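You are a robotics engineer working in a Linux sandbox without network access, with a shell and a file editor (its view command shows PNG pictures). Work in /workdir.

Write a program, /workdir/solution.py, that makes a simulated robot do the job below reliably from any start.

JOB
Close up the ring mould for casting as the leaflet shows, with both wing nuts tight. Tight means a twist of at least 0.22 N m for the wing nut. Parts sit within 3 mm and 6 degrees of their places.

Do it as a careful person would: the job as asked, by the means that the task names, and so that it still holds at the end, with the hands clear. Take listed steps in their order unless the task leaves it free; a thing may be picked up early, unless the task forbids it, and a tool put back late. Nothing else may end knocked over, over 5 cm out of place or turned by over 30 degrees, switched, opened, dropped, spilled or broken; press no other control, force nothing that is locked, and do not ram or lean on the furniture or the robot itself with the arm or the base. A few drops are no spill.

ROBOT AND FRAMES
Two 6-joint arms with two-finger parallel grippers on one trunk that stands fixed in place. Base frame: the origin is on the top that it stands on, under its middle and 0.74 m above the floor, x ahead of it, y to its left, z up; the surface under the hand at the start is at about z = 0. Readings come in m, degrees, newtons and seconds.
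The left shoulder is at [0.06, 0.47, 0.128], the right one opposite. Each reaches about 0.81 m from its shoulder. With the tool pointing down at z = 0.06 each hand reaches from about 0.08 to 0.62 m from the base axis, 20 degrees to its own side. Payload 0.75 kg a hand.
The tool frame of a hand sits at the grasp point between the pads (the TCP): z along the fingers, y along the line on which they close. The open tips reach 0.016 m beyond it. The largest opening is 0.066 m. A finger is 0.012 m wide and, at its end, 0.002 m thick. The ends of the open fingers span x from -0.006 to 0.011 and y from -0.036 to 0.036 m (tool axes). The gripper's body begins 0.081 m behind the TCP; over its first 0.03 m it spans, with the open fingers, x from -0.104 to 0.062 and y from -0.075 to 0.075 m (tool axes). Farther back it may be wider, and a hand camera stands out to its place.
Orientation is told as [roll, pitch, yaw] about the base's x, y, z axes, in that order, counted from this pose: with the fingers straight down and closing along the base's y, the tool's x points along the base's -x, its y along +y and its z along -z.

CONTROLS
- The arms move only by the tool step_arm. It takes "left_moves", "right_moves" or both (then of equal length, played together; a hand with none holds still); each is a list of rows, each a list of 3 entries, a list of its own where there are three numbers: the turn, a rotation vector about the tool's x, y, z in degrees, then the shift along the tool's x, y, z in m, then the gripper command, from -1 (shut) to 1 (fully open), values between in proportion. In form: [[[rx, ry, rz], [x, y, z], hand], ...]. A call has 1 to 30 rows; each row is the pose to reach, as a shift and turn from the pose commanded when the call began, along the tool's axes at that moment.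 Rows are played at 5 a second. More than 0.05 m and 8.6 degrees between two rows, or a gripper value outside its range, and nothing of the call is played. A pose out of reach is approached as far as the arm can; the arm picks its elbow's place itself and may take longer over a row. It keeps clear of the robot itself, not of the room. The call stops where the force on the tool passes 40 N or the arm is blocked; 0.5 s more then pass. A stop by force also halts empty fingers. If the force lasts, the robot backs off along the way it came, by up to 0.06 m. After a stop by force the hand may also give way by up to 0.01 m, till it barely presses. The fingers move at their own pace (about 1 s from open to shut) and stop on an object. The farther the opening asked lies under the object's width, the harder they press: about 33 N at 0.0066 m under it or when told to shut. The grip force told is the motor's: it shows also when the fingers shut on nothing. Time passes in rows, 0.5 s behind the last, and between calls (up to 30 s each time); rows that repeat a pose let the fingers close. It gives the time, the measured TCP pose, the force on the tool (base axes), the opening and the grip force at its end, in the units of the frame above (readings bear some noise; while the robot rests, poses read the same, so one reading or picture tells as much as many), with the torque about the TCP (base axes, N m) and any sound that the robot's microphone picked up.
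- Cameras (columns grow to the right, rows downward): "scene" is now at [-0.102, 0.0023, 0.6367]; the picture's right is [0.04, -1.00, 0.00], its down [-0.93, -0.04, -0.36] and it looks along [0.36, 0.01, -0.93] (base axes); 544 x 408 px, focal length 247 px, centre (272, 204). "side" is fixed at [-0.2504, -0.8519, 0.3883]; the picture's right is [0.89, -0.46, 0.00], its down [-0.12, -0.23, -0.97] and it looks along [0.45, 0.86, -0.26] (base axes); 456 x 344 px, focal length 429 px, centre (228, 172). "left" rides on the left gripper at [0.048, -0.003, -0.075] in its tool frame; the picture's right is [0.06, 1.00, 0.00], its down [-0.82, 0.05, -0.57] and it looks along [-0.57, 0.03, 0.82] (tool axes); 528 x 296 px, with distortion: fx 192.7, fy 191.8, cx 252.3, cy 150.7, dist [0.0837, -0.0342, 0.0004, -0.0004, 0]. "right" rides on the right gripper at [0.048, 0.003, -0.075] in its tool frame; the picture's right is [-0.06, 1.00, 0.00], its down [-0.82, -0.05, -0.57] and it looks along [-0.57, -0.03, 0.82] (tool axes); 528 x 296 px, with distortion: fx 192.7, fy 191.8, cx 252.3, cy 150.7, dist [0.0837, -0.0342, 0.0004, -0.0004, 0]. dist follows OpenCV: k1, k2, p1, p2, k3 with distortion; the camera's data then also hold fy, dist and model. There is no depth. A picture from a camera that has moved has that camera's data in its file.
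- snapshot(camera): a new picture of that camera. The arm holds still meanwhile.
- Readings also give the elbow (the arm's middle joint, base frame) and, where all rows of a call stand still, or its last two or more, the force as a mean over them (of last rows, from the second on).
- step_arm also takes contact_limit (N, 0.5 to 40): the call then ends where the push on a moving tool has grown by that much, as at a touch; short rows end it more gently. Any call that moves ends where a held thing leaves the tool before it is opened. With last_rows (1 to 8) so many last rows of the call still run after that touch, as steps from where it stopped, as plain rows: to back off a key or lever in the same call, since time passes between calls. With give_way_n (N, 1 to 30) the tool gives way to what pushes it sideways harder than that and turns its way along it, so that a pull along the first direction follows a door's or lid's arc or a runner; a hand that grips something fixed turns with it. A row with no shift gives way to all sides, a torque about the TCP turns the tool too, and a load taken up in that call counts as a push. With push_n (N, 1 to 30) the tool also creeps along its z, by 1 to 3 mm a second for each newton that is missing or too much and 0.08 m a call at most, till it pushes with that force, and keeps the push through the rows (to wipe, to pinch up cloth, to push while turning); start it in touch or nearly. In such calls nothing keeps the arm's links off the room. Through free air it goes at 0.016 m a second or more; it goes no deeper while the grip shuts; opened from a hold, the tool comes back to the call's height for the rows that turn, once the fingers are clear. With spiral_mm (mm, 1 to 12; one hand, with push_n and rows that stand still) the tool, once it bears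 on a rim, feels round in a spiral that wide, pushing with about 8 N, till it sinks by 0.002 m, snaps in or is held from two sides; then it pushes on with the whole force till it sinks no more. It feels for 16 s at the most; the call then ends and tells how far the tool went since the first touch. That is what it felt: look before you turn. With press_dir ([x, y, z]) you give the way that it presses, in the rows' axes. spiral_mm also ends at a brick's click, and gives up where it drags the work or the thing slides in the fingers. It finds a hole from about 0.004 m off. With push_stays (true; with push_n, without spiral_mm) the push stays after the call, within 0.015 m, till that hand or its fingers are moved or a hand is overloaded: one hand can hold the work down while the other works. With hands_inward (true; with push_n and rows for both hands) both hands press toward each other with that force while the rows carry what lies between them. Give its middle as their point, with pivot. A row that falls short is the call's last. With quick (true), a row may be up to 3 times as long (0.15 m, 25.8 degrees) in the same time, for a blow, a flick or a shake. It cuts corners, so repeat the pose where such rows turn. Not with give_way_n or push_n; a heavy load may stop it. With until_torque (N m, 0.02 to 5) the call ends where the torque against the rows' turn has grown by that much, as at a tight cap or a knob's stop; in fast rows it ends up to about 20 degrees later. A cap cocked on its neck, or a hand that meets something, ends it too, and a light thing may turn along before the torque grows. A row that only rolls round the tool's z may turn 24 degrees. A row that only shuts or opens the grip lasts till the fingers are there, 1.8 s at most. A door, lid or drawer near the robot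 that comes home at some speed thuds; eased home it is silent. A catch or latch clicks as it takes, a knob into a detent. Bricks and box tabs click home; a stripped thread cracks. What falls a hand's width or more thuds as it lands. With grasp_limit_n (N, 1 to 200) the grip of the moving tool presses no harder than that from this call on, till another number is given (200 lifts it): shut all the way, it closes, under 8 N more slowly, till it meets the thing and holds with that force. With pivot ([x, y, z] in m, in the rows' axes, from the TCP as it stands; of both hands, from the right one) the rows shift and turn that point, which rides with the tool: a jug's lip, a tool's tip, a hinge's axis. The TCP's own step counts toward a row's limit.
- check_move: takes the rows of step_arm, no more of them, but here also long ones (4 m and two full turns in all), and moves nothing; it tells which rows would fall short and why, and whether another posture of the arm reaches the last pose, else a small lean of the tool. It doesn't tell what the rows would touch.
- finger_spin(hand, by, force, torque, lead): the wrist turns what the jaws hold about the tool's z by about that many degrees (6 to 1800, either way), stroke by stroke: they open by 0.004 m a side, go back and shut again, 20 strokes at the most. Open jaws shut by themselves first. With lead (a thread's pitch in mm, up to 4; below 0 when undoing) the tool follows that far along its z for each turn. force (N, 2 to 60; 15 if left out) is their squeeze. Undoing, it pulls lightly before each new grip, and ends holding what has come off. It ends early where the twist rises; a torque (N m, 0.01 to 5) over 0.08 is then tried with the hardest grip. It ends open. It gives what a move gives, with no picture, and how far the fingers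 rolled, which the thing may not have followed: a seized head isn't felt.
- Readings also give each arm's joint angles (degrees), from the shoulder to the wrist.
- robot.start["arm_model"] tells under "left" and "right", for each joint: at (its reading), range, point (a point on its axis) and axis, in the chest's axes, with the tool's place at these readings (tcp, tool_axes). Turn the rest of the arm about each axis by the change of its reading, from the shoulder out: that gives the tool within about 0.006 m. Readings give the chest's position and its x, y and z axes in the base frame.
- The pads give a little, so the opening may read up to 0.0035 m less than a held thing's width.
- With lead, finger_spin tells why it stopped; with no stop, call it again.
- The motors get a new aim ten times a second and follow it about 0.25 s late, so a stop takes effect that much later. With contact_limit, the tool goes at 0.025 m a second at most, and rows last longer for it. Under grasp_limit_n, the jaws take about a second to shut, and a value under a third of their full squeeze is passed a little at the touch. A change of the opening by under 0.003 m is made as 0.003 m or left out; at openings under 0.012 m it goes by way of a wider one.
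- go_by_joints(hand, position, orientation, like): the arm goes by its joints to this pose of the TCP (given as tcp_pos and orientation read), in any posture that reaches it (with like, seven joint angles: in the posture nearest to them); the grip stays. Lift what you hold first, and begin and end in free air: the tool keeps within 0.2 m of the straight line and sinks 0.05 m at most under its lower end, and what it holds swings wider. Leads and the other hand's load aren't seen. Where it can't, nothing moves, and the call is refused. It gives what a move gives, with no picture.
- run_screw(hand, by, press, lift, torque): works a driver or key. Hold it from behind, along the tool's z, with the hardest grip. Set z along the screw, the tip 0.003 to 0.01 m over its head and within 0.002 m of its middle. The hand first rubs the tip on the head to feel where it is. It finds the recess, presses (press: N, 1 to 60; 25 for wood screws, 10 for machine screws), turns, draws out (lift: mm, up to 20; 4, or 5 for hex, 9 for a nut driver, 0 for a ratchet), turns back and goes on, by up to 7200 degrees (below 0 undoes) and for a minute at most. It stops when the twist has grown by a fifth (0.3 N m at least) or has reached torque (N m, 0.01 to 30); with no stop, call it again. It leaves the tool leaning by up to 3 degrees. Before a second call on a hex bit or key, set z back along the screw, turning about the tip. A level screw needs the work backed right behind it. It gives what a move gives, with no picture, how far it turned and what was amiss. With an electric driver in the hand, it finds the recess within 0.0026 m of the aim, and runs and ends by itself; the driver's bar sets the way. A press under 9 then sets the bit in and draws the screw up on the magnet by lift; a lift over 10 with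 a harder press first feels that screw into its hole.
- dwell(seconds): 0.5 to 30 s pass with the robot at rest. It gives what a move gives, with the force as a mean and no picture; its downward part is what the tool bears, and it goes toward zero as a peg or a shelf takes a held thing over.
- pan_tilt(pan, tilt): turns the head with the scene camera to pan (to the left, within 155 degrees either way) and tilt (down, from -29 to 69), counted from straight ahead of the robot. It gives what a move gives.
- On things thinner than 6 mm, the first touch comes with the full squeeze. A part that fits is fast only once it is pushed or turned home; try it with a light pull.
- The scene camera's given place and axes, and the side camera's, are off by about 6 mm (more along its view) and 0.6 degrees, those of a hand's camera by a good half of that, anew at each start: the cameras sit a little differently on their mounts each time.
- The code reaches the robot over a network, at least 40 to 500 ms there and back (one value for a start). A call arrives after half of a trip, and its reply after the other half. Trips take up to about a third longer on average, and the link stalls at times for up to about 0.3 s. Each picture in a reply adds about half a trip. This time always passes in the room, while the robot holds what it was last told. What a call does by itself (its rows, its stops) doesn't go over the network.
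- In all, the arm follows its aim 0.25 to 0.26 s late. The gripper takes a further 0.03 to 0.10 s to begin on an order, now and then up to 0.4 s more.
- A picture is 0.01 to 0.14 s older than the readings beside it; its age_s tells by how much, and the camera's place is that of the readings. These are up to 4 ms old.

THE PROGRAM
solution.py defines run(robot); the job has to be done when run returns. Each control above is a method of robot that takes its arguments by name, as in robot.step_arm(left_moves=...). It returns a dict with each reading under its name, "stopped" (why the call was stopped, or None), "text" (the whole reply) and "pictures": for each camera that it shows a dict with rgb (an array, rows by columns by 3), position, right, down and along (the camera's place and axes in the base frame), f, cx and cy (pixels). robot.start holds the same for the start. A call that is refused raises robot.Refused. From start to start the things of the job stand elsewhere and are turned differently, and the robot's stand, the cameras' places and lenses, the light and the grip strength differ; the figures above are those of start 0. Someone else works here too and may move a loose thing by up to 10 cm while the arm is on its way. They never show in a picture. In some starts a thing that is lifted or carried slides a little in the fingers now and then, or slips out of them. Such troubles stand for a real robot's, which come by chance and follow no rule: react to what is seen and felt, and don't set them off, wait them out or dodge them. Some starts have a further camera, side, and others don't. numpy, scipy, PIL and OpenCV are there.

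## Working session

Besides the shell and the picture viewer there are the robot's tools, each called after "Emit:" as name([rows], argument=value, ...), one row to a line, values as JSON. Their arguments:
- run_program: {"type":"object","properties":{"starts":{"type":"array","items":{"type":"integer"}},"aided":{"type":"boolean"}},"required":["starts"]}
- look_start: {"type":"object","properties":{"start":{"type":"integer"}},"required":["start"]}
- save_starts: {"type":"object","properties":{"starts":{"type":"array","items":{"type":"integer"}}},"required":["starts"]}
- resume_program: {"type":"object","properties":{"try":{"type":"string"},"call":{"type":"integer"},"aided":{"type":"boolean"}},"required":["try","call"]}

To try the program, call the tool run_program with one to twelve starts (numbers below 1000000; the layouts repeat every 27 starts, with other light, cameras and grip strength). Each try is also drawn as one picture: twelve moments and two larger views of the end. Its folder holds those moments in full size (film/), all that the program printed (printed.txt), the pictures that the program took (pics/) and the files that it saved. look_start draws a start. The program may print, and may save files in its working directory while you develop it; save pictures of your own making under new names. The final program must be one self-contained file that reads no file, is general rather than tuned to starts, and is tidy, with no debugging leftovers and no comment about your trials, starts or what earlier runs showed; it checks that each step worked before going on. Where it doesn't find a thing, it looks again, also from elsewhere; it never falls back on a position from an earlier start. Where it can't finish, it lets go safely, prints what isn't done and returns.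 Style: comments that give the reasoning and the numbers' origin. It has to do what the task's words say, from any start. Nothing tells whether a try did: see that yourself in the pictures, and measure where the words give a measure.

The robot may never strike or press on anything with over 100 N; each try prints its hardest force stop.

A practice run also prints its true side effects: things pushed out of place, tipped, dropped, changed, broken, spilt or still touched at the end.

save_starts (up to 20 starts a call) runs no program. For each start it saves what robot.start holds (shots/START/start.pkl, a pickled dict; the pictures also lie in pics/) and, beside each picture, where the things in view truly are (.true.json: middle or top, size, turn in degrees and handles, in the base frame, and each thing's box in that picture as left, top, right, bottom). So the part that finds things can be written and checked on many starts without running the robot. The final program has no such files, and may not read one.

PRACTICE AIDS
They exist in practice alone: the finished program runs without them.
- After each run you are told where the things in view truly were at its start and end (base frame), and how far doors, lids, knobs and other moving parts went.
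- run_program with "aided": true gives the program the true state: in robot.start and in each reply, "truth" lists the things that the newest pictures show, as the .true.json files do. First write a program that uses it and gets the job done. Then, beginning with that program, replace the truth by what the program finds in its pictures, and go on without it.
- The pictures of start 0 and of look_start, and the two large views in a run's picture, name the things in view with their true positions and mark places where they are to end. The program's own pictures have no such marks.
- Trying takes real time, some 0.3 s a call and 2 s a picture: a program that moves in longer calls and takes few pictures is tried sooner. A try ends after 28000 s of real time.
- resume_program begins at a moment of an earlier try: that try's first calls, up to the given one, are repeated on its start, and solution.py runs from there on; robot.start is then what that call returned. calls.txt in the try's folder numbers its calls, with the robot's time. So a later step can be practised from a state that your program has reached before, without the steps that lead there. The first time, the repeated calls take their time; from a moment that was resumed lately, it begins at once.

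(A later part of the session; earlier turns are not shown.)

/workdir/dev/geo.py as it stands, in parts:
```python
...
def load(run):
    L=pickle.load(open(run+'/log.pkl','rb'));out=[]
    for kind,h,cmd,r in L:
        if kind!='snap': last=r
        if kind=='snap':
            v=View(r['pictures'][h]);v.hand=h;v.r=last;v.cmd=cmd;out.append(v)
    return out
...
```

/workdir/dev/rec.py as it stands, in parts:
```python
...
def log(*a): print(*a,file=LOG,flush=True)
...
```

```bash
cd /workdir; tail -n +28 runs/012_start1/log.txt | grep -v 'mould \[\|at grasp' | cut -c1-330 | head -150
```

```text
PLAN dowel pin -5.4 left 0.0 0 t 0.7
hover dowel pin left [-0.   -0.04  0.    0.46 -2.2  -0.18] 0.71 0.16
 width 0.0087 22.7 moved [ 0.14  0.04 -0.01  0.01  0.5  -0.62]
 held [-0.2  -0.03 -0.   -0.01 -0.06  0.  ] 0.67 foot at [231.53  76.28  62.11]
   TRUTH dowel pin [231.  78.  78.] -180.0 0 [62. 94.]
 T (0, 0) above [ 0.33 -0.18  2.25] pushed [ 0.33  0.41 -3.73] [1.1 0.1 1.5]
 T (1, 0) above [0.98 0.41 1.76] pushed [ 0.46  0.26 -3.57] [ 0.3 -0.7  2.6]
 T (-1, 0) above [-1.44 -0.25  2.24] pushed [-0.01  0.17 -2.93] [1.2 0.6 2.6]
 T (0, 1) above [-0.21  1.08  2.23] pushed [ 0.35  0.83 -2.83] [ 0.5 -0.2  2.4]
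 T (0, -1) above [-0.26  0.24  2.09] pushed [ 0.69  0.13 -3.86] [-0.2  2.   2.6]
 T (2, 0) above [ 2.41 -0.66  3.08] pushed [ 2.63 -1.4  -0.19] [-1.3  3.7  8.6]
   spiral stopped in row 3 (left hand): it sank and bears again, or is held from two sides; the commanded pose is now the measured one 8.3 [-3.17  0.82 -6.51] [ 0.1 -1.8 -0.1] []
   TRUTH dowel pin [230.  80.  37.] 179.0 19 [20. 54.]
 held [-0.1  -3.03  0.    1.09  0.09  0.36] 0.33 foot at [228.06  78.97  37.32]
   TRUTH dowel pin [229.  80.  57.] 179.0 19 [40. 74.]
 T (0, -2) above [ 0.23 -1.87  1.82] pushed [ 0.14 -2.07 -2.84] [ 0.8 -1.4  1.7]
 T (-2, 2) above [-1.53  2.55  2.17] pushed [-1.68  2.3  -3.84] [-0.3 -0.9  1.7]
 T (0, 0) above [-0.17  0.37  2.54] pushed [ 0.18 -0.33 -3.75] [ 0.5 -1.4  1.5]
 seated [ -1.35  -1.15 -10.03] [-3.   4.  13.2]
   TRUTH dowel pin [229.  77.  37.] 178.0 32 [21. 54.]
   TRUTH dowel pin [222.  79.  29.] -91.0 90 [23. 35.]
PLAN dowel pin -6.5 left 1.0 0 t 1.1
hover dowel pin left [ 0.02 -0.06  0.01 -0.04 -2.61 -0.14] 0.83 0.31
 width 0.0088 21.2 moved [ 0.   -0.   -0.    1.01  0.2  -0.5 ]
 held [-0.1  -1.21  0.03  0.18  0.02 -0.08] 1.0 foot at [159.45 -80.48  60.53]
   TRUTH dowel pin [159. -79.  76.] 156.0 0 [60. 92.]
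 T (0, 0) above [-0.67  0.71  1.92] pushed [ 0.11  0.44 -5.  ] [-0.1  0.1  1.5]
 T (1, 0) above [2.39 0.14 1.36] pushed [ 2.67 -1.09  0.04] [-1.   2.7  6.4]
   spiral stopped in row 3 (left hand): it sank and bears again, or is held from two sides; the commanded pose is now the measured one 7.9 [  0.77   2.49 -11.51] [-0.6  2.3 -3.4] []
   TRUTH dowel pin [159. -77.  31.] 154.0 10 [14. 48.]
 held [ 0.16 -1.21 -0.04 -0.22 -0.01 -0.6 ] 0.58 foot at [159.98 -78.02  31.62]
   TRUTH dowel pin [160. -77.  50.] 154.0 10 [33. 67.]
 T (-1, 0) above [-0.77 -0.06  1.88] pushed [-0.2  -0.52 -3.01] [0.1 0.1 3.6]
 T (0, 1) above [-0.78  1.07  2.43] pushed [-0.37  0.73 -3.26] [-0.7  0.6  4.6]
 T (0, -1) above [ 0.3  -0.11  1.81] pushed [ 0.47 -1.89 -3.33] [ 0.6 -1.6  7.7]
 T (2, 0) above [ 2.35 -0.2   2.24] pushed [ 2.26  0.35 -3.54] [0.7 0.7 3.8]
 T (0, -2) above [ 0.12 -1.58  2.34] pushed [ 0.39 -2.26 -3.26] [ 0.4 -0.3  4.4]
 T (-2, 2) above [-2.85  2.26  1.88] pushed [-1.68  1.16 -3.1 ] [-0.4  1.3  1.5]
 T (0, 0) above [ 0.38 -0.14  2.73] pushed [-0.45 -0.24 -3.63] [0.  0.  5.6]
 seated [-0.57 -4.58 -4.88] [-0.7  2.1 12. ]
   TRUTH dowel pin [158. -84.  40.] 155.0 1 [24. 56.]
   TRUTH dowel pin [165. -68.  29.] 180.0 90 [22. 36.]
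PLAN slot core -5.6 left 0.0 0 t 0.9
hover slot core left [ 0.03 -0.    0.3  -0.25 -2.11 -0.11] 0.89 0.3
 width 0.0155 22.0 moved [-0.11 -0.07 -0.5  -0.31 -0.12 -1.38]
 held [ 0.63  0.44  0.84 -0.42 -0.31  0.33] 0.94 foot at [221.96  33.3   58.61]
   TRUTH slot core [222.  35.  74.] 89.0 0 [60. 89.]
 T (0, 0) above [-0.13  0.13 -2.49] pushed [ 0.22 -0.05 -6.3 ] [-0.2  0.2  0.7]
 T (1, 0) above [ 1.3  -0.29  0.12] pushed [ 0.95 -0.38 -5.59] [-0.5  0.5  2.6]
 T (-1, 0) above [-0.68 -0.65 -0.01] pushed [ 0.03  0.11 -6.31] [ 1.5 -0.7  0.4]
 T (0, 1) above [ 0.18  1.35 -0.91] pushed [ 0.55  0.72 -6.1 ] [ 0.  -1.5  1.4]
 T (0, -1) above [-0.17 -0.15 -1.53] pushed [-0.1   0.03 -5.73] [0.6 1.4 2.7]
 T (2, 0) above [ 2.47 -0.24 -0.98] pushed [ 2.46 -0.83 -3.16] [0.5 2.4 8.1]
   spiral stopped in row 3 (left hand): it sank and bears again, or is held from two sides; the commanded pose is now the measured one 7.0 [  0.12   0.4  -12.78] [ 0.3 -1.6  4.8] []
   TRUTH slot core [224.  35.  27.] 90.0 0 [12. 41.]
 held [ 0.61  0.48  0.84 -0.38 -0.28  0.29] 0.92 foot at [222.8   35.25  30.16]
   TRUTH slot core [223.  37.  46.] 90.0 1 [31. 61.]
 T (0, -2) above [-0.24 -1.61 -0.2 ] pushed [ 0.28 -2.9  -3.97] [ 0.  -0.1  9.2]
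   spiral stopped in row 3 (left hand): it sank and bears again, or is held from two sides; the commanded pose is now the measured one 6.4 [  0.5   -0.14 -10.07] [ 1.3 -0.7  2.6] []
   TRUTH slot core [224.  34.  31.] 90.0 16 [12. 51.]
 held [-2.34 -2.69  1.7  -1.    0.47 -1.28] 0.54 foot at [224.21  33.31  33.26]
   TRUTH slot core [224.  35.  49.] 90.0 15 [30. 68.]
 T (-2, 2) above [-2.23  2.18  0.69] pushed [-1.26 -0.07 -1.72] [ 0.  -0.7  8.2]
   spiral stopped in row 3 (left hand): it sank and bears again, or is held from two sides; the commanded pose is now the measured one 14.6 [  0.14  -0.76 -16.87] [ 1.6 -3.3  4.9] []
   TRUTH slot core [224.  35.  27.] 90.0 0 [12. 41.]
 held [ 0.26 -0.29  0.94 -0.32 -0.16 -2.85] 0.94 foot at [223.84  33.18  28.2 ]
   TRUTH slot core [224.  36.  45.] 90.0 0 [30. 59.]
 T (0, 0) above [-0.03 -0.51 -0.09] pushed [-0.27 -0.5  -6.41] [-0.2 -0.2  1. ]
 seated [  0.27  -0.39 -15.52] [-0.2 -1.1  0.9]
   TRUTH slot core [224.  35.  28.] 90.0 0 [13. 42.]
   TRUTH slot core [224.  35.  27.] 90.0 0 [12. 41.]
PLAN slot core -5.3 left 0.0 0 t 0.9
hover slot core left [-0.01 -0.09 -0.14  0.1  -1.99 -0.24] 0.89 0.38
 width 0.0155 21.5 moved [ 0.16  0.12 -0.   -0.19  0.51 -0.73]
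 held [ 0.82  0.01  0.12 -0.09 -0.24 -0.06] 0.8 foot at [167.8   32.8   59.72]
   TRUTH slot core [168.  35.  75.] 90.0 0 [60. 89.]
 T (0, 0) above [ 0.09  0.43 -0.48] pushed [ 0.21 -0.17 -6.37] [0.7 0.1 1.1]
 seated [  0.41  -0.61 -12.87] [-0.3  2.3 11.7]
   TRUTH slot core [168.  35.  27.] 90.0 0 [12. 41.]
   TRUTH slot core [168.  35.  27.] 90.0 0 [12. 41.]
PLAN slot core -5.3 left 0.0 1 t 1.1
hover slot core left [-0.   -0.05 -0.14 -0.34 -2.93  0.18] 0.74 0.29
 width 0.0155 21.9 moved [ 0.   -0.01 -0.1   0.51  0.7  -0.71]
 held [ 0.39  0.27  0.14  0.04 -0.06  0.63] 0.81 foot at [168.93 -36.4   59.06]
   TRUTH slot core [169. -34.  75.] -90.0 0 [60. 89.]
 T (0, 0) above [ 0.91  1.99 -1.39] pushed [ 1.1   1.63 -3.38] [-2.3  7.5  6.2]
   spiral stopped in row 3 (left hand): it sank and bears again, or is held from two sides; the commanded pose is now the measured one 4.1 [  0.17  -1.75 -12.22] [-1.3  3.7 -0.8] []
   TRUTH slot core [168. -36.  28.] -90.0 3 [12. 43.]
 seated [  0.11  -1.35 -12.74] [-0.7  2.7  9.3]
   TRUTH slot core [168. -36.  27.] -90.0 2 [12. 42.]
   TRUTH slot core [168. -35.  27.] -90.0 0 [12. 41.]
PLAN slot core -5.4 left 0.0 0 t 1.2
hover slot core left [-0.01 -0.08 -0.08 -0.15 -2.19 -0.21] 0.85 0.33
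 width 0.0155 22.0 moved [-0.09 -0.04 -0.    0.19  0.19 -0.49]
 held [ 0.68  0.42  0.24 -0.15 -0.22  0.17] 0.77 foot at [223.22 -36.94  57.6 ]
   TRUTH slot core [223. -35.  73.] 90.0 0 [58. 88.]
 T (0, 0) above [ 0.29 -0.18 -0.05] pushed [ 0.43 -0.32 -7.97] [ 1.2 -1.1  0. ]
 seated [  0.3   -0.21 -12.77] [ 0.2 -1.3 12.5]
   TRUTH slot core [224. -35.  27.] 90.0 0 [12. 41.]
   TRUTH slot core [224. -35.  27.] 90.0 0 [12. 41.]
PLAN upper half -5.1 right 0.0 0 t 0.1
hover upper half right [-0.02 -0.08  0.44 -0.12 -1.9  -0.37] 0.94 0.34
 width 0.0359 21.7 moved [-0.29 -0.29 -0.11  0.35 -0.87 -0.36]
resync [-0.89  0.16  0.01 -3.   -2.04 -6.13]
 held [-0.06 -0.61  0.04 -0.83  0.    0.38] 0.97 foot at [195.21  -0.78  58.81]
   TRUTH upper mould half [195.   1.  77.] 90.0 0 [59. 94.]
 T (0, 0) above [-0.    0.45 22.57] pushed [ 0.21 -0.37 16.45] [-0.7  0.3 -3.5]
 T (1, 0) above [ 1.6   0.63 21.81] pushed [ 1.6  -0.48 15.79] [ 0.2  0.5 -2.4]
 T (-1, 0) above [-0.46 -0.13 22.54] pushed [-0.19 -0.14 15.95] [ 1.   1.1 -3.4]
 T (0, 1) above [-0.44  1.46 21.49] pushed [-0.1   1.24 16.99] [-0.4 -0.4 -3.4]
 T (0, -1) above [-0.33 -0.69 24.07] pushed [-0.22 -0.62 16.18] [ 0.   0.1 -2.8]
 T (2, 0) above [ 1.63  0.05 22.98] pushed [ 1.5  -0.31 15.78] [ 0.  -1.2 -3.5]
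 T (0, -2) above [ 0.81 -1.33 24.75] pushed [-0.24 -0.55 15.57] [ 0.4  2.  -1.7]
 T (-2, 2) above [-3.12  2.67 25.17] pushed [-2.45  3.96 23.25] [-1.4 -2.2 10.6]
   spiral stopped in row 3 (right hand): it sank and bears again, or is held from two sides; the commanded pose is now the measured one 12.1 [-0.97  0.93 13.84] [0.3 3.5 0.6] []
   TRUTH upper mould half [194.   1.  59.] 89.0 5 [34. 84.]
 held [ 0.09  4.95  1.92  0.47 -0.   -2.05] 0.97 foot at [193.93  -1.62  53.37]
   TRUTH upper mould half [193.   1.  71.] 88.0 5 [46. 97.]
 T (0, 0) above [-0.38 -0.37 20.86] pushed [-0.58  0.23 16.34] [ 0.  -0.4 -0.8]
 seated [-0.27  2.12 14.19] [-3.3 -9.1 23. ]
   TRUTH upper mould half [195.   2.  59.] 88.0 5 [35. 84.]
   TRUTH upper mould half [196.   0.  51.] 90.0 1 [33. 68.]
PLAN pouring bush -4.9 left 0.0 0 t 0.3
hover pouring bush left [-0.02  0.11 -0.01 -0.18 -1.7  -0.52] 0.93 0.28
 width 0.0309 22.2 moved [-0.   -0.1   0.1  -0.    0.08 -0.28]
  upper [0.51 0.14 0.49 0.43 2.5  4.42] 0.54
 held [ 0.28 -0.35  0.    0.18 -0.13 -0.48] 0.97 foot at [196.83  -2.25  68.99]
   TRUTH pouring bush [197.  -1.  89.] 166.0 0 [ 69. 110.]
 T (0, 0) above [-0.48  0.32 33.41] pushed [ 0.21  0.61 30.8 ] [ 0.5 -0.9  0.7]
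 T (1, 0) above [-2.35 -0.89 36.04] pushed [-1.26 -1.54 35.81] [-0.9  1.2  9.4]
   spiral stopped in row 3 (left hand): it sank and bears again, or is held from two sides; the commanded pose is now the measured one 8.7 [ 2.61 -1.04 26.88] [-1.3  2.4  0.1] []
   TRUTH pouring bush [199.  -2.  74.] 167.0 3 [53. 95.]
 held [ 0.57 -3.    0.01 -1.   -0.29 -2.28] 1.0 foot at [197.8   -3.29  71.99]
   TRUTH pouring bush [199.  -2.  93.] 167.0 4 [ 72. 114.]
 T (-1, 0) above [-1.13 -0.84 40.79] pushed [ 5.18 -0.73 36.6 ] [ 2.6 -1.6  9.8]
   spiral None 16.9 [ 7.04 -0.9  29.77] [ 0.5 17.4 10. ] []
   TRUTH pouring bush [203.  -2.  81.] 168.0 24 [ 55. 107.]
 held [ 0.96 -5.21  0.01 -0.14 -0.13 -3.16] 0.57 foot at [185.6  -13.05  70.25]
   TRUTH pouring bush [186. -12.  94.] 167.0 22 [ 68. 119.]
 T (0, 1) above [ 1.74 -1.87 36.13] pushed [ 1.24 -1.39 35.16] [ 1.7 -4.8 10.7]
   spiral stopped in row 3 (left hand): it sank and bears again, or is held from two sides; the commanded pose is now the measured one 7.1 [ 7.56 -0.14 29.62] [-0.7  1.3  0.2] []
   TRUTH pouring bush [203.  -1.  82.] 166.0 30 [ 55. 108.]
 held [-0.06 -6.01  0.01  0.34  0.39 -1.51] 0.42 foot at [203.4   -1.14  72.27]
   TRUTH pouring bush [203.   1.  98.] 166.0 30 [ 72. 125.]
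 T (0, -1) above [ 1.27 -1.1  35.36] pushed [ 2.34 -2.   35.11] [ 1.  -1.6 10.2]
   spiral stopped in row 3 (left hand): it sank and bears again, or is held from two sides; the commanded pose is now the measured one 9.7 [ 7.31 -0.58 29.72] [-0.3  2.4 -0.1] []
   TRUTH pouring bush [203.  -1.  83.] 163.0 47 [ 55. 111.]
 held [ 0.27 -0.56  0.    0.95 -0.53  0.03] 0.34 foot at [203.94  -0.71  70.34]
   TRUTH pouring bush [203.   0. 100.] 163.0 47 [ 72. 127.]
 T (2, 0) above [ 1.97  0.53 36.19] pushed [ 2.92 -0.72 32.63] [ 1.6 -1.9  7.3]
```

```bash
cd /workdir; python3 - <<'E'
import pickle
s,L=pickle.load(open('runs/012_start1/log.pkl','rb'))
seen=set()
for n,k,r in L:
    if isinstance(r,dict):
        ks=frozenset(x[:40] for x in r if not x.startswith(('left_','right_','chest')))
        if ks not in seen: seen.add(ks);print(n,{x:str(r[x])[:150] for x in r if not x.startswith(('left_','right_','chest','text','truth','pictures','head'))})
E
tail -32 runs/012_start1/log.txt | cut -c1-200
```

```text
go_by_joints {'stopped': 'None', 't': '1.2'}
step_arm {'stopped': 'None', 't': '5.0', "right joints allow a turn about the tool's z of": '[160.0, -180.0]'}
step_arm {'stopped': 'None', 't': '8.4', "left joints allow a turn about the tool's z of": '[180.0, -160.0]'}
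snapshot {'stopped': 'None', 'taken': ''}
step_arm {'stopped': 'stopped in row 3 (left hand): it sank and bears again, or is held from two sides; the commanded pose is now the measured one', 't': '135.8', "left joints allow a turn about the tool's z of": '[240.0, -100.0]', 'the left tool went since the first touch': '[-0.0059, 0.0023, -0.0063]', 'stopped in row 3 (left hand)': 'it sank and bears again, or is held from two sides; the commanded pose is now the measured one'}
step_arm {'stopped': 'stopped in row 3 (right hand): it sank and bears again, or is held from two sides; the commanded pose is now the measured one', 't': '583.6', "right joints allow a turn about the tool's z of": '[190.0, -150.0]', 'the right tool went since the first touch': '[0.0017, -0.0031, -0.0093]', 'stopped in row 3 (right hand)': 'it sank and bears again, or is held from two sides; the commanded pose is now the measured one'}
step_arm {'stopped': 'None', 't': '672.3', "left joints allow a turn about the tool's z of": '[70.0, -270.0]', 'the left tool went since the first touch': '[0.002, -0.0017, -0.0063]'}
step_arm {'stopped': 'None', 't': '874.3', "right joints allow a turn about the tool's z of": '[150.0, -190.0]', 'the right tool went since the first touch': '[-0.0018, 0.0051, -0.0046]'}
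   TRUTH thick washer [185. -71.  64.] 45.0 9 [59. 69.]
 T (0, 0) above [ 0.97 -0.25 26.95] pushed [-0.22  0.58 20.93] [1.2 1.  1.4]
 seated [ 0.35  1.62 19.09] [-2.2 -4.4 21.9]
   TRUTH thick washer [196. -77.  50.] 45.0 8 [45. 55.]
   TRUTH thick washer [196. -80.  45.] 45.0 6 [40. 49.]
PLAN washer -11.2 left 1.0 0 t 0.6
hover washer left [ 0.   -0.03  0.    0.44 -2.19 -0.26] 1.0 0.17
 at grasp [ 0.03  0.1   0.08 -0.03 -0.68  0.62]
 width 0.0224 21.9 moved [-0.19  0.11  0.12  0.02 -0.38 -0.09]
  upper [ 0.12  0.17 -0.76  1.38  2.44  0.93] 0.48
 held [-0.27  0.83 -0.07 -0.86 -0.1   0.97] 0.86 foot at [194.4   77.74  59.09]
   TRUTH thick washer [194.  79.  63.] -15.0 0 [60. 65.]
 T (0, 0) above [ 0.35  0.58 25.31] pushed [ 0.27 -0.46 21.8 ] [0.2 1.1 3.8]
 T (1, 0) above [ 1.58 -0.44 26.64] pushed [ 1.36 -0.45 22.16] [-0.1  1.2  4.7]
 T (-1, 0) above [-1.41 -0.32 26.57] pushed [-0.32 -1.02 24.44] [-1.6  2.1  9.3]
   spiral None 16.8 [-2.44  2.67 19.13] [ 7.8 -7.3  8.5] []
   TRUTH thick washer [195.  80.  48.] -14.0 17 [41. 55.]
 held [ 0.22  0.52  0.06  1.52 -0.04  1.84] 0.68 foot at [182.74  85.11  51.26]
   TRUTH thick washer [183.  86.  57.] -14.0 12 [52. 63.]
 T (0, 1) above [ 0.88  1.35 26.65] pushed [ 0.99  0.43 23.08] [-0.6  3.1  7.8]
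   spiral stopped in row 3 (left hand): it sank and bears again, or is held from two sides; the commanded pose is now the measured one 14.7 [-1.51  0.69 18.59] [-1.5  0.3  6.3] []
   TRUTH thick washer [196.  78.  48.] -15.0 1 [46. 51.]
 held [-0.45 -1.44 -0.12  1.65 -0.05  0.15] 0.85 foot at [195.67  77.16  62.63]
   TRUTH thick washer [196.  78.  68.] -15.0 1 [65. 70.]
 T (0, -1) above [ 0.77 -1.56 27.47] pushed [ 0.44 -1.07 21.97] [0.1 0.1 2.3]
 T (2, 0) above [ 2.07 -0.14 25.54] pushed [ 1.76 -0.58 21.98] [-0.2  0.2  3.8]
 T (0, -2) above [ 0.23 -2.49 26.57] pushed [ 0.43 -2.4  21.79] [-0.1 -0.6  3.7]
 T (-2, 2) above [-1.68  2.67 26.1 ] pushed [-1.83  1.19 21.26] [ 0.  -0.3  5.4]
 T (0, 0) above [-0.06 -0.4  26.2 ] pushed [ 0.44 -0.95 21.85] [-0.4 -0.6  3.8]
 seated [ 2.37 -5.51 20.91] [-2.4  2.7 19.6]
   TRUTH thick washer [200.  72.  51.] -15.0 3 [48. 54.]
   TRUTH thick washer [200.  71.  50.] -15.0 8 [45. 55.]
```

```bash
cd /workdir && ls -la . src dev runs 2>/dev/null | head -100 && wc -l src/* && cat build.py
```

```text
.:
total 100
drwxr-xr-x  9 agent agent  4096 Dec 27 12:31 .
drwxr-xr-x 22 root  root   4096 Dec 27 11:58 ..
-rw-r--r--  1 agent agent   292 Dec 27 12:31 build.py
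drwxr-xr-x  3 agent agent  4096 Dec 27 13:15 dev
-rw-r--r--  1 agent agent   876 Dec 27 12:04 lay.py
-rw-r--r--  1 agent agent   774 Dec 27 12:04 mont.py
drwxr-xr-x  2 agent agent  4096 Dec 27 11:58 pics
drwxr-xr-x 14 agent agent  4096 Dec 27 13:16 runs
drwxr-xr-x 29 agent agent  4096 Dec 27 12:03 shots
-rw-r--r--  1 agent agent 53148 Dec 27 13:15 solution.py
drwxr-xr-x  2 agent agent  4096 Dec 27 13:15 src
drwxr-xr-x  3 agent agent  4096 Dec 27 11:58 start0
drwxr-xr-x  2 agent agent  4096 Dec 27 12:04 v

dev:
total 108416
drwxr-xr-x 3 agent agent      4096 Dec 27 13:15 .
drwxr-xr-x 9 agent agent      4096 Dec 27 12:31 ..
drwxr-xr-x 2 agent agent      4096 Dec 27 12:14 __pycache__
-rw-r--r-- 1 agent agent 110763884 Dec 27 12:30 cal4.pkl
-rw-r--r-- 1 agent agent     43300 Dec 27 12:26 cal6.pkl
-rw-r--r-- 1 agent agent      1556 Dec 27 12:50 e0.py
-rw-r--r-- 1 agent agent      2075 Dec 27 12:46 e1.py
-rw-r--r-- 1 agent agent       936 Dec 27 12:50 e2.py
-rw-r--r-- 1 agent agent      1011 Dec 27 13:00 e3.py
-rw-r--r-- 1 agent agent      6359 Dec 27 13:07 e4.py
-rw-r--r-- 1 agent agent      5428 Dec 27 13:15 e4b.py
-rw-r--r-- 1 agent agent      3160 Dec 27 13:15 e5.py
-rw-r--r-- 1 agent agent       600 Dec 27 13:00 f9.pkl
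-rw-r--r-- 1 agent agent      1511 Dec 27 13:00 fg.py
-rw-r--r-- 1 agent agent      3634 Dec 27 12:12 fit4.pkl
-rw-r--r-- 1 agent agent      6028 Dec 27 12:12 geo.py
-rw-r--r-- 1 agent agent      1283 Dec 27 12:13 kin.py
-rw-r--r-- 1 agent agent     42048 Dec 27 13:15 lib.py
-rw-r--r-- 1 agent agent       948 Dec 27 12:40 rec.py
-rw-r--r-- 1 agent agent      1064 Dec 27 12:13 rig.py
-rw-r--r-- 1 agent agent       659 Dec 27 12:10 t1.py
-rw-r--r-- 1 agent agent      1051 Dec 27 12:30 t10.py
-rw-r--r-- 1 agent agent      3950 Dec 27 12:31 t11.py
-rw-r--r-- 1 agent agent       660 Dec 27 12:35 t12.py
-rw-r--r-- 1 agent agent       680 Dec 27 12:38 t13.py
-rw-r--r-- 1 agent agent       525 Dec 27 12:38 t14.py
-rw-r--r-- 1 agent agent       345 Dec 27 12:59 t15.py
-rw-r--r-- 1 agent agent      2326 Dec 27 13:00 t16.py
-rw-r--r-- 1 agent agent       756 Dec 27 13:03 t17.py
-rw-r--r-- 1 agent agent       462 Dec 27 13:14 t18.py
-rw-r--r-- 1 agent agent      2249 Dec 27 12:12 t2.py
-rw-r--r-- 1 agent agent      1691 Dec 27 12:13 t3.py
-rw-r--r-- 1 agent agent       608 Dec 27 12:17 t4.py
-rw-r--r-- 1 agent agent      1080 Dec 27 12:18 t5.py
-rw-r--r-- 1 agent agent      3158 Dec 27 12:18 t6.py
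-rw-r--r-- 1 agent agent      1048 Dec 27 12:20 t7.py
-rw-r--r-- 1 agent agent      2818 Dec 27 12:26 t8.py
-rw-r--r-- 1 agent agent      1545 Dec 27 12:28 t9.py
-rw-r--r-- 1 agent agent      1556 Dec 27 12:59 tools.py

runs:
total 56
drwxr-xr-x 14 agent agent 4096 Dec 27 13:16 .
drwxr-xr-x  9 agent agent 4096 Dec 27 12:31 ..
drwxr-xr-x  4 agent agent 4096 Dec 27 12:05 003_start0
drwxr-xr-x  4 agent agent 4096 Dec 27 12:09 004_start0
drwxr-xr-x  4 agent agent 4096 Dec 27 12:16 005_start0
drwxr-xr-x  4 agent agent 4096 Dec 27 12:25 006_start1
drwxr-xr-x  4 agent agent 4096 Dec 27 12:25 006_start2
drwxr-xr-x  4 agent agent 4096 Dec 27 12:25 006_start3
drwxr-xr-x  4 agent agent 4096 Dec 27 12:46 007_start1
drwxr-xr-x  4 agent agent 4096 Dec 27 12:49 008_start1
drwxr-xr-x  4 agent agent 4096 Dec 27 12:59 009_start1
drwxr-xr-x  4 agent agent 4096 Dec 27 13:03 010_start1
drwxr-xr-x  4 agent agent 4096 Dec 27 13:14 011_start1
drwxr-xr-x  4 agent agent 4096 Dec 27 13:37 012_start1

src:
total 64
drwxr-xr-x 2 agent agent  4096 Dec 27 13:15 .
drwxr-xr-x 9 agent agent  4096 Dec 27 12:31 ..
-rw-r--r-- 1 agent agent   265 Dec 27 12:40 00_head.py
-rw-r--r-- 1 agent agent  7361 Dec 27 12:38 10_geometry.py
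-rw-r--r-- 1 agent agent  3830 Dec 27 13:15 20_parts.py
-rw-r--r-- 1 agent agent 10841 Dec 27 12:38 30_view.py
-rw-r--r-- 1 agent agent  2829 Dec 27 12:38 40_chain.py
-rw-r--r-- 1 agent agent  2707 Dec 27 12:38 45_hand.py
-rw-r--r-- 1 agent agent  8993 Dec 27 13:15 50_arm.py
-rw-r--r-- 1 agent agent  5222 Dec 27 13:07 55_room.py
   11 src/00_head.py
  194 src/10_geometry.py
   78 src/20_parts.py
  197 src/30_view.py
   51 src/40_chain.py
   50 src/45_hand.py
  172 src/50_arm.py
  100 src/55_room.py
  853 total
import glob,sys
src=''.join(open(f).read() for f in sorted(glob.glob('/workdir/src/*.py')))
open('/workdir/dev/lib.py','w').write(src)
if len(sys.argv)>1:
    open('/workdir/solution.py','w').write(src+''.join('\n\n'+open('/workdir/dev/'+f+'.py').read() for f in sys.argv[1:] if f!='final'))
```

```bash
cd /workdir && cat src/00_head.py src/10_geometry.py src/20_parts.py
```

```text
"""Close up the ring mould."""

import itertools
from typing import NamedTuple

import cv2
import numpy as np
from numpy.linalg import norm
from scipy.linalg import block_diag
from scipy.ndimage import gaussian_filter1d
from scipy.spatial.transform import Rotation


# ---------------------------------------------------------------- rigid poses
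# A pose is a 4 x 4 matrix. Lengths are in m; angles are in degrees unless they belong to a
# twist (rotation vector and shift, six numbers) or to a vector of joint angles.

MM = 1e-3
X, Y, Z = np.eye(3)
FINGERS_DOWN = np.diag([-1.0, 1.0, -1.0])  # the tool's axes at orientation [0, 0, 0]


def pose(place=(0, 0, 0), axes=None):
    out = np.eye(4)
    out[:3, 3] = place
    if axes is not None:
        out[:3, :3] = axes
    return out


def shift(x=0.0, y=0.0, z=0.0):
    return pose((x, y, z))


def turn(axis, degrees):
    return pose(axes=cv2.Rodrigues(np.asarray(axis, float) * np.radians(degrees))[0])


def inverse(frame):
    return pose(-frame[:3, :3].T @ frame[:3, 3], frame[:3, :3].T)


def from_twist(twist):
    return pose(twist[3:], cv2.Rodrigues(np.array(twist[:3], float))[0])


def to_twist(frame):
    return np.r_[Rotation.from_matrix(frame[:3, :3]).as_rotvec(), frame[:3, 3]]


def adjoint(frame):
    """The matrix that carries a twist from this frame's axes and origin to its parent's."""
    axes = frame[:3, :3]
    return np.block([[axes, np.zeros((3, 3))], [np.cross(frame[:3, 3], axes.T).T, axes]])


def gap_between(start, end):
    """The turn and the shift that lead from one pose to another, in the base's axes."""
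    return np.r_[Rotation.from_matrix(end[:3, :3] @ start[:3, :3].T).as_rotvec(), end[:3, 3] - start[:3, 3]]


def nudged(frame, twist):
    """The pose turned about its own origin and shifted, both in the base's axes."""
    return pose(frame[:3, 3] + twist[3:], from_twist(twist)[:3, :3] @ frame[:3, :3])


def carry(frame, points):
    return np.asarray(points, float) @ frame[:3, :3].T + frame[:3, 3]


def squared_up(axes):
    u, _, vt = np.linalg.svd(axes)
    return u @ vt


def hand_pose(place, yaw=0.0, pitch=0.0, roll=0.0):
    """A tool pose, leaning about its own y and x before it is yawed."""
    return pose(place, Rotation.from_euler("xyz", [roll, pitch, yaw], degrees=True).as_matrix() @ FINGERS_DOWN)


def heading(frame):
    return np.degrees(np.arctan2(frame[1, 0], frame[0, 0]))


def angle_between(a, b):
    return np.degrees(np.arctan2(norm(np.cross(a, b)), np.dot(a, b)))


def wrapped(degrees, period=360.0):
    return (degrees + period / 2) % period - period / 2


def lattice(*axes):
    return np.stack(np.meshgrid(*axes, indexing="ij"), -1).reshape(-1, len(axes))


def around(reach, step):
    count = int(round(reach / step))
    return np.arange(-count, count + 1) * step


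# ---------------------------------------------------------------- solids and their edges
# Every thing is a few boxes and cylinders. They tell which edges a camera can see, which pixels
# the thing covers and how far the hand is from it. An edge sample is a point and a direction.


def line(start, end, count, margin=0.08):
    start, end = np.asarray(start, float), np.asarray(end, float)
    along = np.linspace(margin, 1 - margin, count)[:, None]
    return np.c_[start + (end - start) * along, np.tile((end - start) / norm(end - start), (count, 1))]


def circle(x, y, z, radius, count=20):
    """Edge samples of a level circle, given in mm."""
    a = np.arange(count) * 2 * np.pi / count
    return np.c_[(x + radius * np.cos(a)) * MM, (y + radius * np.sin(a)) * MM, np.full(count, z * MM),
                 -np.sin(a), np.cos(a), np.zeros(count)]


def rectangle(x, y, z, length, width, step=4.0):
    """Edge samples of a level rectangle, given in mm."""
    corners = np.array([(x + a * length / 2, y + b * width / 2, z) for a, b in ((-1, -1), (1, -1), (1, 1), (-1, 1))])
    return np.vstack([line(a * MM, b * MM, max(3, int(norm(b - a) / step)))
                      for a, b in zip(corners, np.roll(corners, -1, 0))])


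def carry_edges(frame, edges):
    return np.c_[carry(frame, edges[:, :3]), edges[:, 3:] @ frame[:3, :3].T]


class Solid:
    """A box, or a cylinder along its z, by its middle's pose and its half sizes."""

    def __init__(self, frame, half, is_round):
        self.frame, self.half, self.is_round = frame, np.asarray(half, float), is_round

    def moved(self, frame):
        return Solid(frame @ self.frame, self.half, self.is_round)

    def local(self, points):
        return (points - self.frame[:3, 3]) @ self.frame[:3, :3]

    def distance(self, points):
        """Signed distance of points from the surface."""
        p = np.abs(self.local(points))
        if self.is_round:
            out = np.stack([np.hypot(p[..., 0], p[..., 1]) - self.half[0], p[..., 2] - self.half[2]], -1)
        else:
            out = p - self.half
        return norm(np.maximum(out, 0), axis=-1) + np.minimum(out.max(-1), 0)

    def hides(self, points, eye, grow=-0.25 * MM):
        """Whether the solid, grown a little, lies between the eye and each point."""
        start = self.local(eye)
        way = self.local(points) - start
        way = np.where(np.abs(way) < 1e-9, 1e-9, way)
        half = self.half + grow
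        low, high = (-half - start) / way, (half - start) / way
        enter, leave = np.minimum(low, high).max(1), np.maximum(low, high).min(1)
        if self.is_round:
            a, b = (way[:, :2] ** 2).sum(1), way[:, :2] @ start[:2]
            root = np.sqrt(np.maximum(b * b - a * (start[:2] @ start[:2] - half[0] ** 2), 0))
            enter, leave = np.maximum(enter, (-b - root) / a), np.minimum(leave, (-b + root) / a)
        return np.maximum(enter, 0) < np.minimum(leave, 1)

    def flanks(self, eye, count=6):
        """The upright edges: a box's four corners, or a cylinder's two outlines as the eye sees them."""
        if self.is_round:
            x, y, _ = self.local(eye)
            spread = np.arccos(min(1.0, self.half[0] / max(np.hypot(x, y), 1e-9)))
            feet = [self.half[0] * np.array([np.cos(a), np.sin(a)]) for a in np.arctan2(y, x) + [-spread, spread]]
        else:
            feet = lattice([-1, 1], [-1, 1]) * self.half[:2]
        return carry_edges(self.frame, np.vstack([line([*f, -self.half[2]], [*f, self.half[2]], count, 0.15)
                                                  for f in feet]))


def block(x, y, length, width, bottom, top):
    """An upright box, given in mm."""
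    return Solid(pose(np.array([x, y, (bottom + top) / 2]) * MM), np.array([length, width, top - bottom]) * MM / 2, False)


def rod(x, y, radius, bottom, top):
    """An upright cylinder, given in mm."""
    return Solid(pose(np.array([x, y, (bottom + top) / 2]) * MM), np.array([radius, radius, (top - bottom) / 2]) * MM, True)


class Shape:
    """Solids, the sharp edges on them, and those solids whose flanks show as edges too."""

    def __init__(self, solids, edges, flanked=()):
        self.solids, self.edges, self.flanked = list(solids), np.vstack(edges), list(flanked)

    def moved(self, frame):
        return Shape([s.moved(frame) for s in self.solids], [carry_edges(frame, self.edges)],
                     [s.moved(frame) for s in self.flanked])

    def __add__(self, other):
        return Shape(self.solids + other.solids, [self.edges, other.edges], self.flanked + other.flanked)

    def seen_from(self, eye):
        edges = np.vstack([self.edges] + [s.flanks(eye) for s in self.flanked])
        for solid in self.solids:
            edges = edges[~solid.hides(edges[:, :3], eye)]
        return edges


# ---------------------------------------------------------------- the parts
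# Sizes in mm, measured from close pictures. A part's frame lies in the middle of its foot, z up.
# The mould's frame lies in the middle of the lower half's top face, y along its length.

MOULD_TOP = 24 * MM  # above the table
DOWEL_HOLES = [(37, 79), (-37, -79)]
POCKETS = [(x, y) for y in (35, -35) for x in (28, -28)]
STUDS = [(0, 79), (0, -79)]

LOWER_HALF = Shape(
    [block(0, 0, 106, 192, -24, -3), block(0, 0, 30, 250, -24, -14)] + [rod(x, y, 4, 0, 24.5) for x, y in STUDS],
    [rectangle(0, 0, 0, 106, 192, 5)] + [circle(x, y, 0, 4.9, 16) for x, y in DOWEL_HOLES]
    + [rectangle(x, y, -2.7, 16.5, 38.4) for x, y in POCKETS])

PAD = shift(2 * MM, 0, 13.5 * MM)  # the spot on the finger tips that grips, in the tool's frame


class Grip(NamedTuple):
    tool: np.ndarray  # in the part's frame
    width: float
    cost: float


def grips(height, width, leans, spin=0, cost=0.0):
    """Grips across the part at this height (mm), the hand leaning about the line on which it closes."""
    return [Grip(hand_pose((0, 0, height * MM), spin, lean) @ inverse(PAD), width * MM, cost + abs(lean) / 15)
            for lean in leans]


class Kind:
    """A sort of part: its shape, the turns that leave it as it was, and the ways to grip it."""

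    def __init__(self, name, shape, height, step, two_ended, ways):
        self.name, self.shape, self.height = name, shape, height * MM
        self.spins = np.array([turn(Z, angle) for angle in range(0, 360, step)])
        self.likes = np.vstack([self.spins, shift(z=self.height) @ turn(X, 180) @ self.spins]) if two_ended else self.spins
        self.grips = sorted(ways, key=lambda grip: grip.cost)


LEANS = (0, -15, 15, -25, 25, -35, 35, -45, 45, -55, 55)
PIN = Kind("dowel pin", Shape([rod(0, 0, 5, 0, 31)], [circle(0, 0, 32, 3.5, 12)], [rod(0, 0, 5, 2, 30)]),
           32, 15, True, grips(18, 10, LEANS))
CORE = Kind("slot core", Shape([block(0, 0, 16, 38, 0, 28)], [rectangle(0, 0, 29, 13.3, 35.2, 3)],
                               [block(0, 0, 16, 38, 2, 27)]),
            29, 180, True, grips(18, 16, LEANS, 90) + grips(18, 38, LEANS, 0, 1.5))
UPPER_HALF = Kind("upper half", Shape(
    [block(0, 0, 106, 192, 0, 13), rod(0, 0, 18, 0, 34)],
    [rectangle(0, 0, 13, 106, 192, 5), circle(0, 0, 34, 18), circle(0, 0, 34, 8.4)]
    + [circle(x, y, 13, 5.25, 12) for x, y in DOWEL_HOLES] + [circle(x, y, 13, 4.5, 12) for x, y in STUDS]
    + [rectangle(x, y, 13, 16.8, 38.8) for x, y in POCKETS]),
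    34, 180, False, [grip for spin in (90, 0, 45, 135) for grip in grips(19, 36, [0], spin, abs(spin - 90) / 90)])
BUSH = Kind("pouring bush", Shape([rod(0, 0, 16, 13, 40), rod(0, 0, 8, 0, 13)],
                                  [circle(0, 0, 40, 16, 24), circle(0, 0, 40, 13.3, 24)], [rod(0, 0, 16, 14, 40)]),
            40, 15, False, grips(26, 32, LEANS))
WASHER = Kind("washer", Shape([rod(0, 0, 12, 0, 5)], [circle(0, 0, 5, 12.1, 24), circle(0, 0, 5, 4.5, 12)]),
              5, 15, True, grips(3, 24, LEANS))
NUT = Kind("wing nut", Shape([rod(0, 0, 8, 0, 10.5), block(14, 0, 13, 4, 6, 20), block(-14, 0, 13, 4, 6, 20)],
                             [circle(0, 0, 11, 7.5), circle(0, 0, 11, 3.9, 12)]
                             + [line((s * 12 * MM, y * MM, 20.7 * MM), (s * 19 * MM, y * MM, 20 * MM), 4)
                                for s in (1, -1) for y in (1.9, -1.9)]),
           21, 180, False, grips(5, 17, [0]))


class Thing:
    """A part that has been seen, and where."""

    def __init__(self, kind, frame):
        self.kind, self.frame = kind, frame

    @property
    def solids(self):
        return [solid.moved(self.frame) for solid in self.kind.shape.solids]

    @property
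    def middle(self):
        return carry(self.frame, Z * self.kind.height / 2)
```

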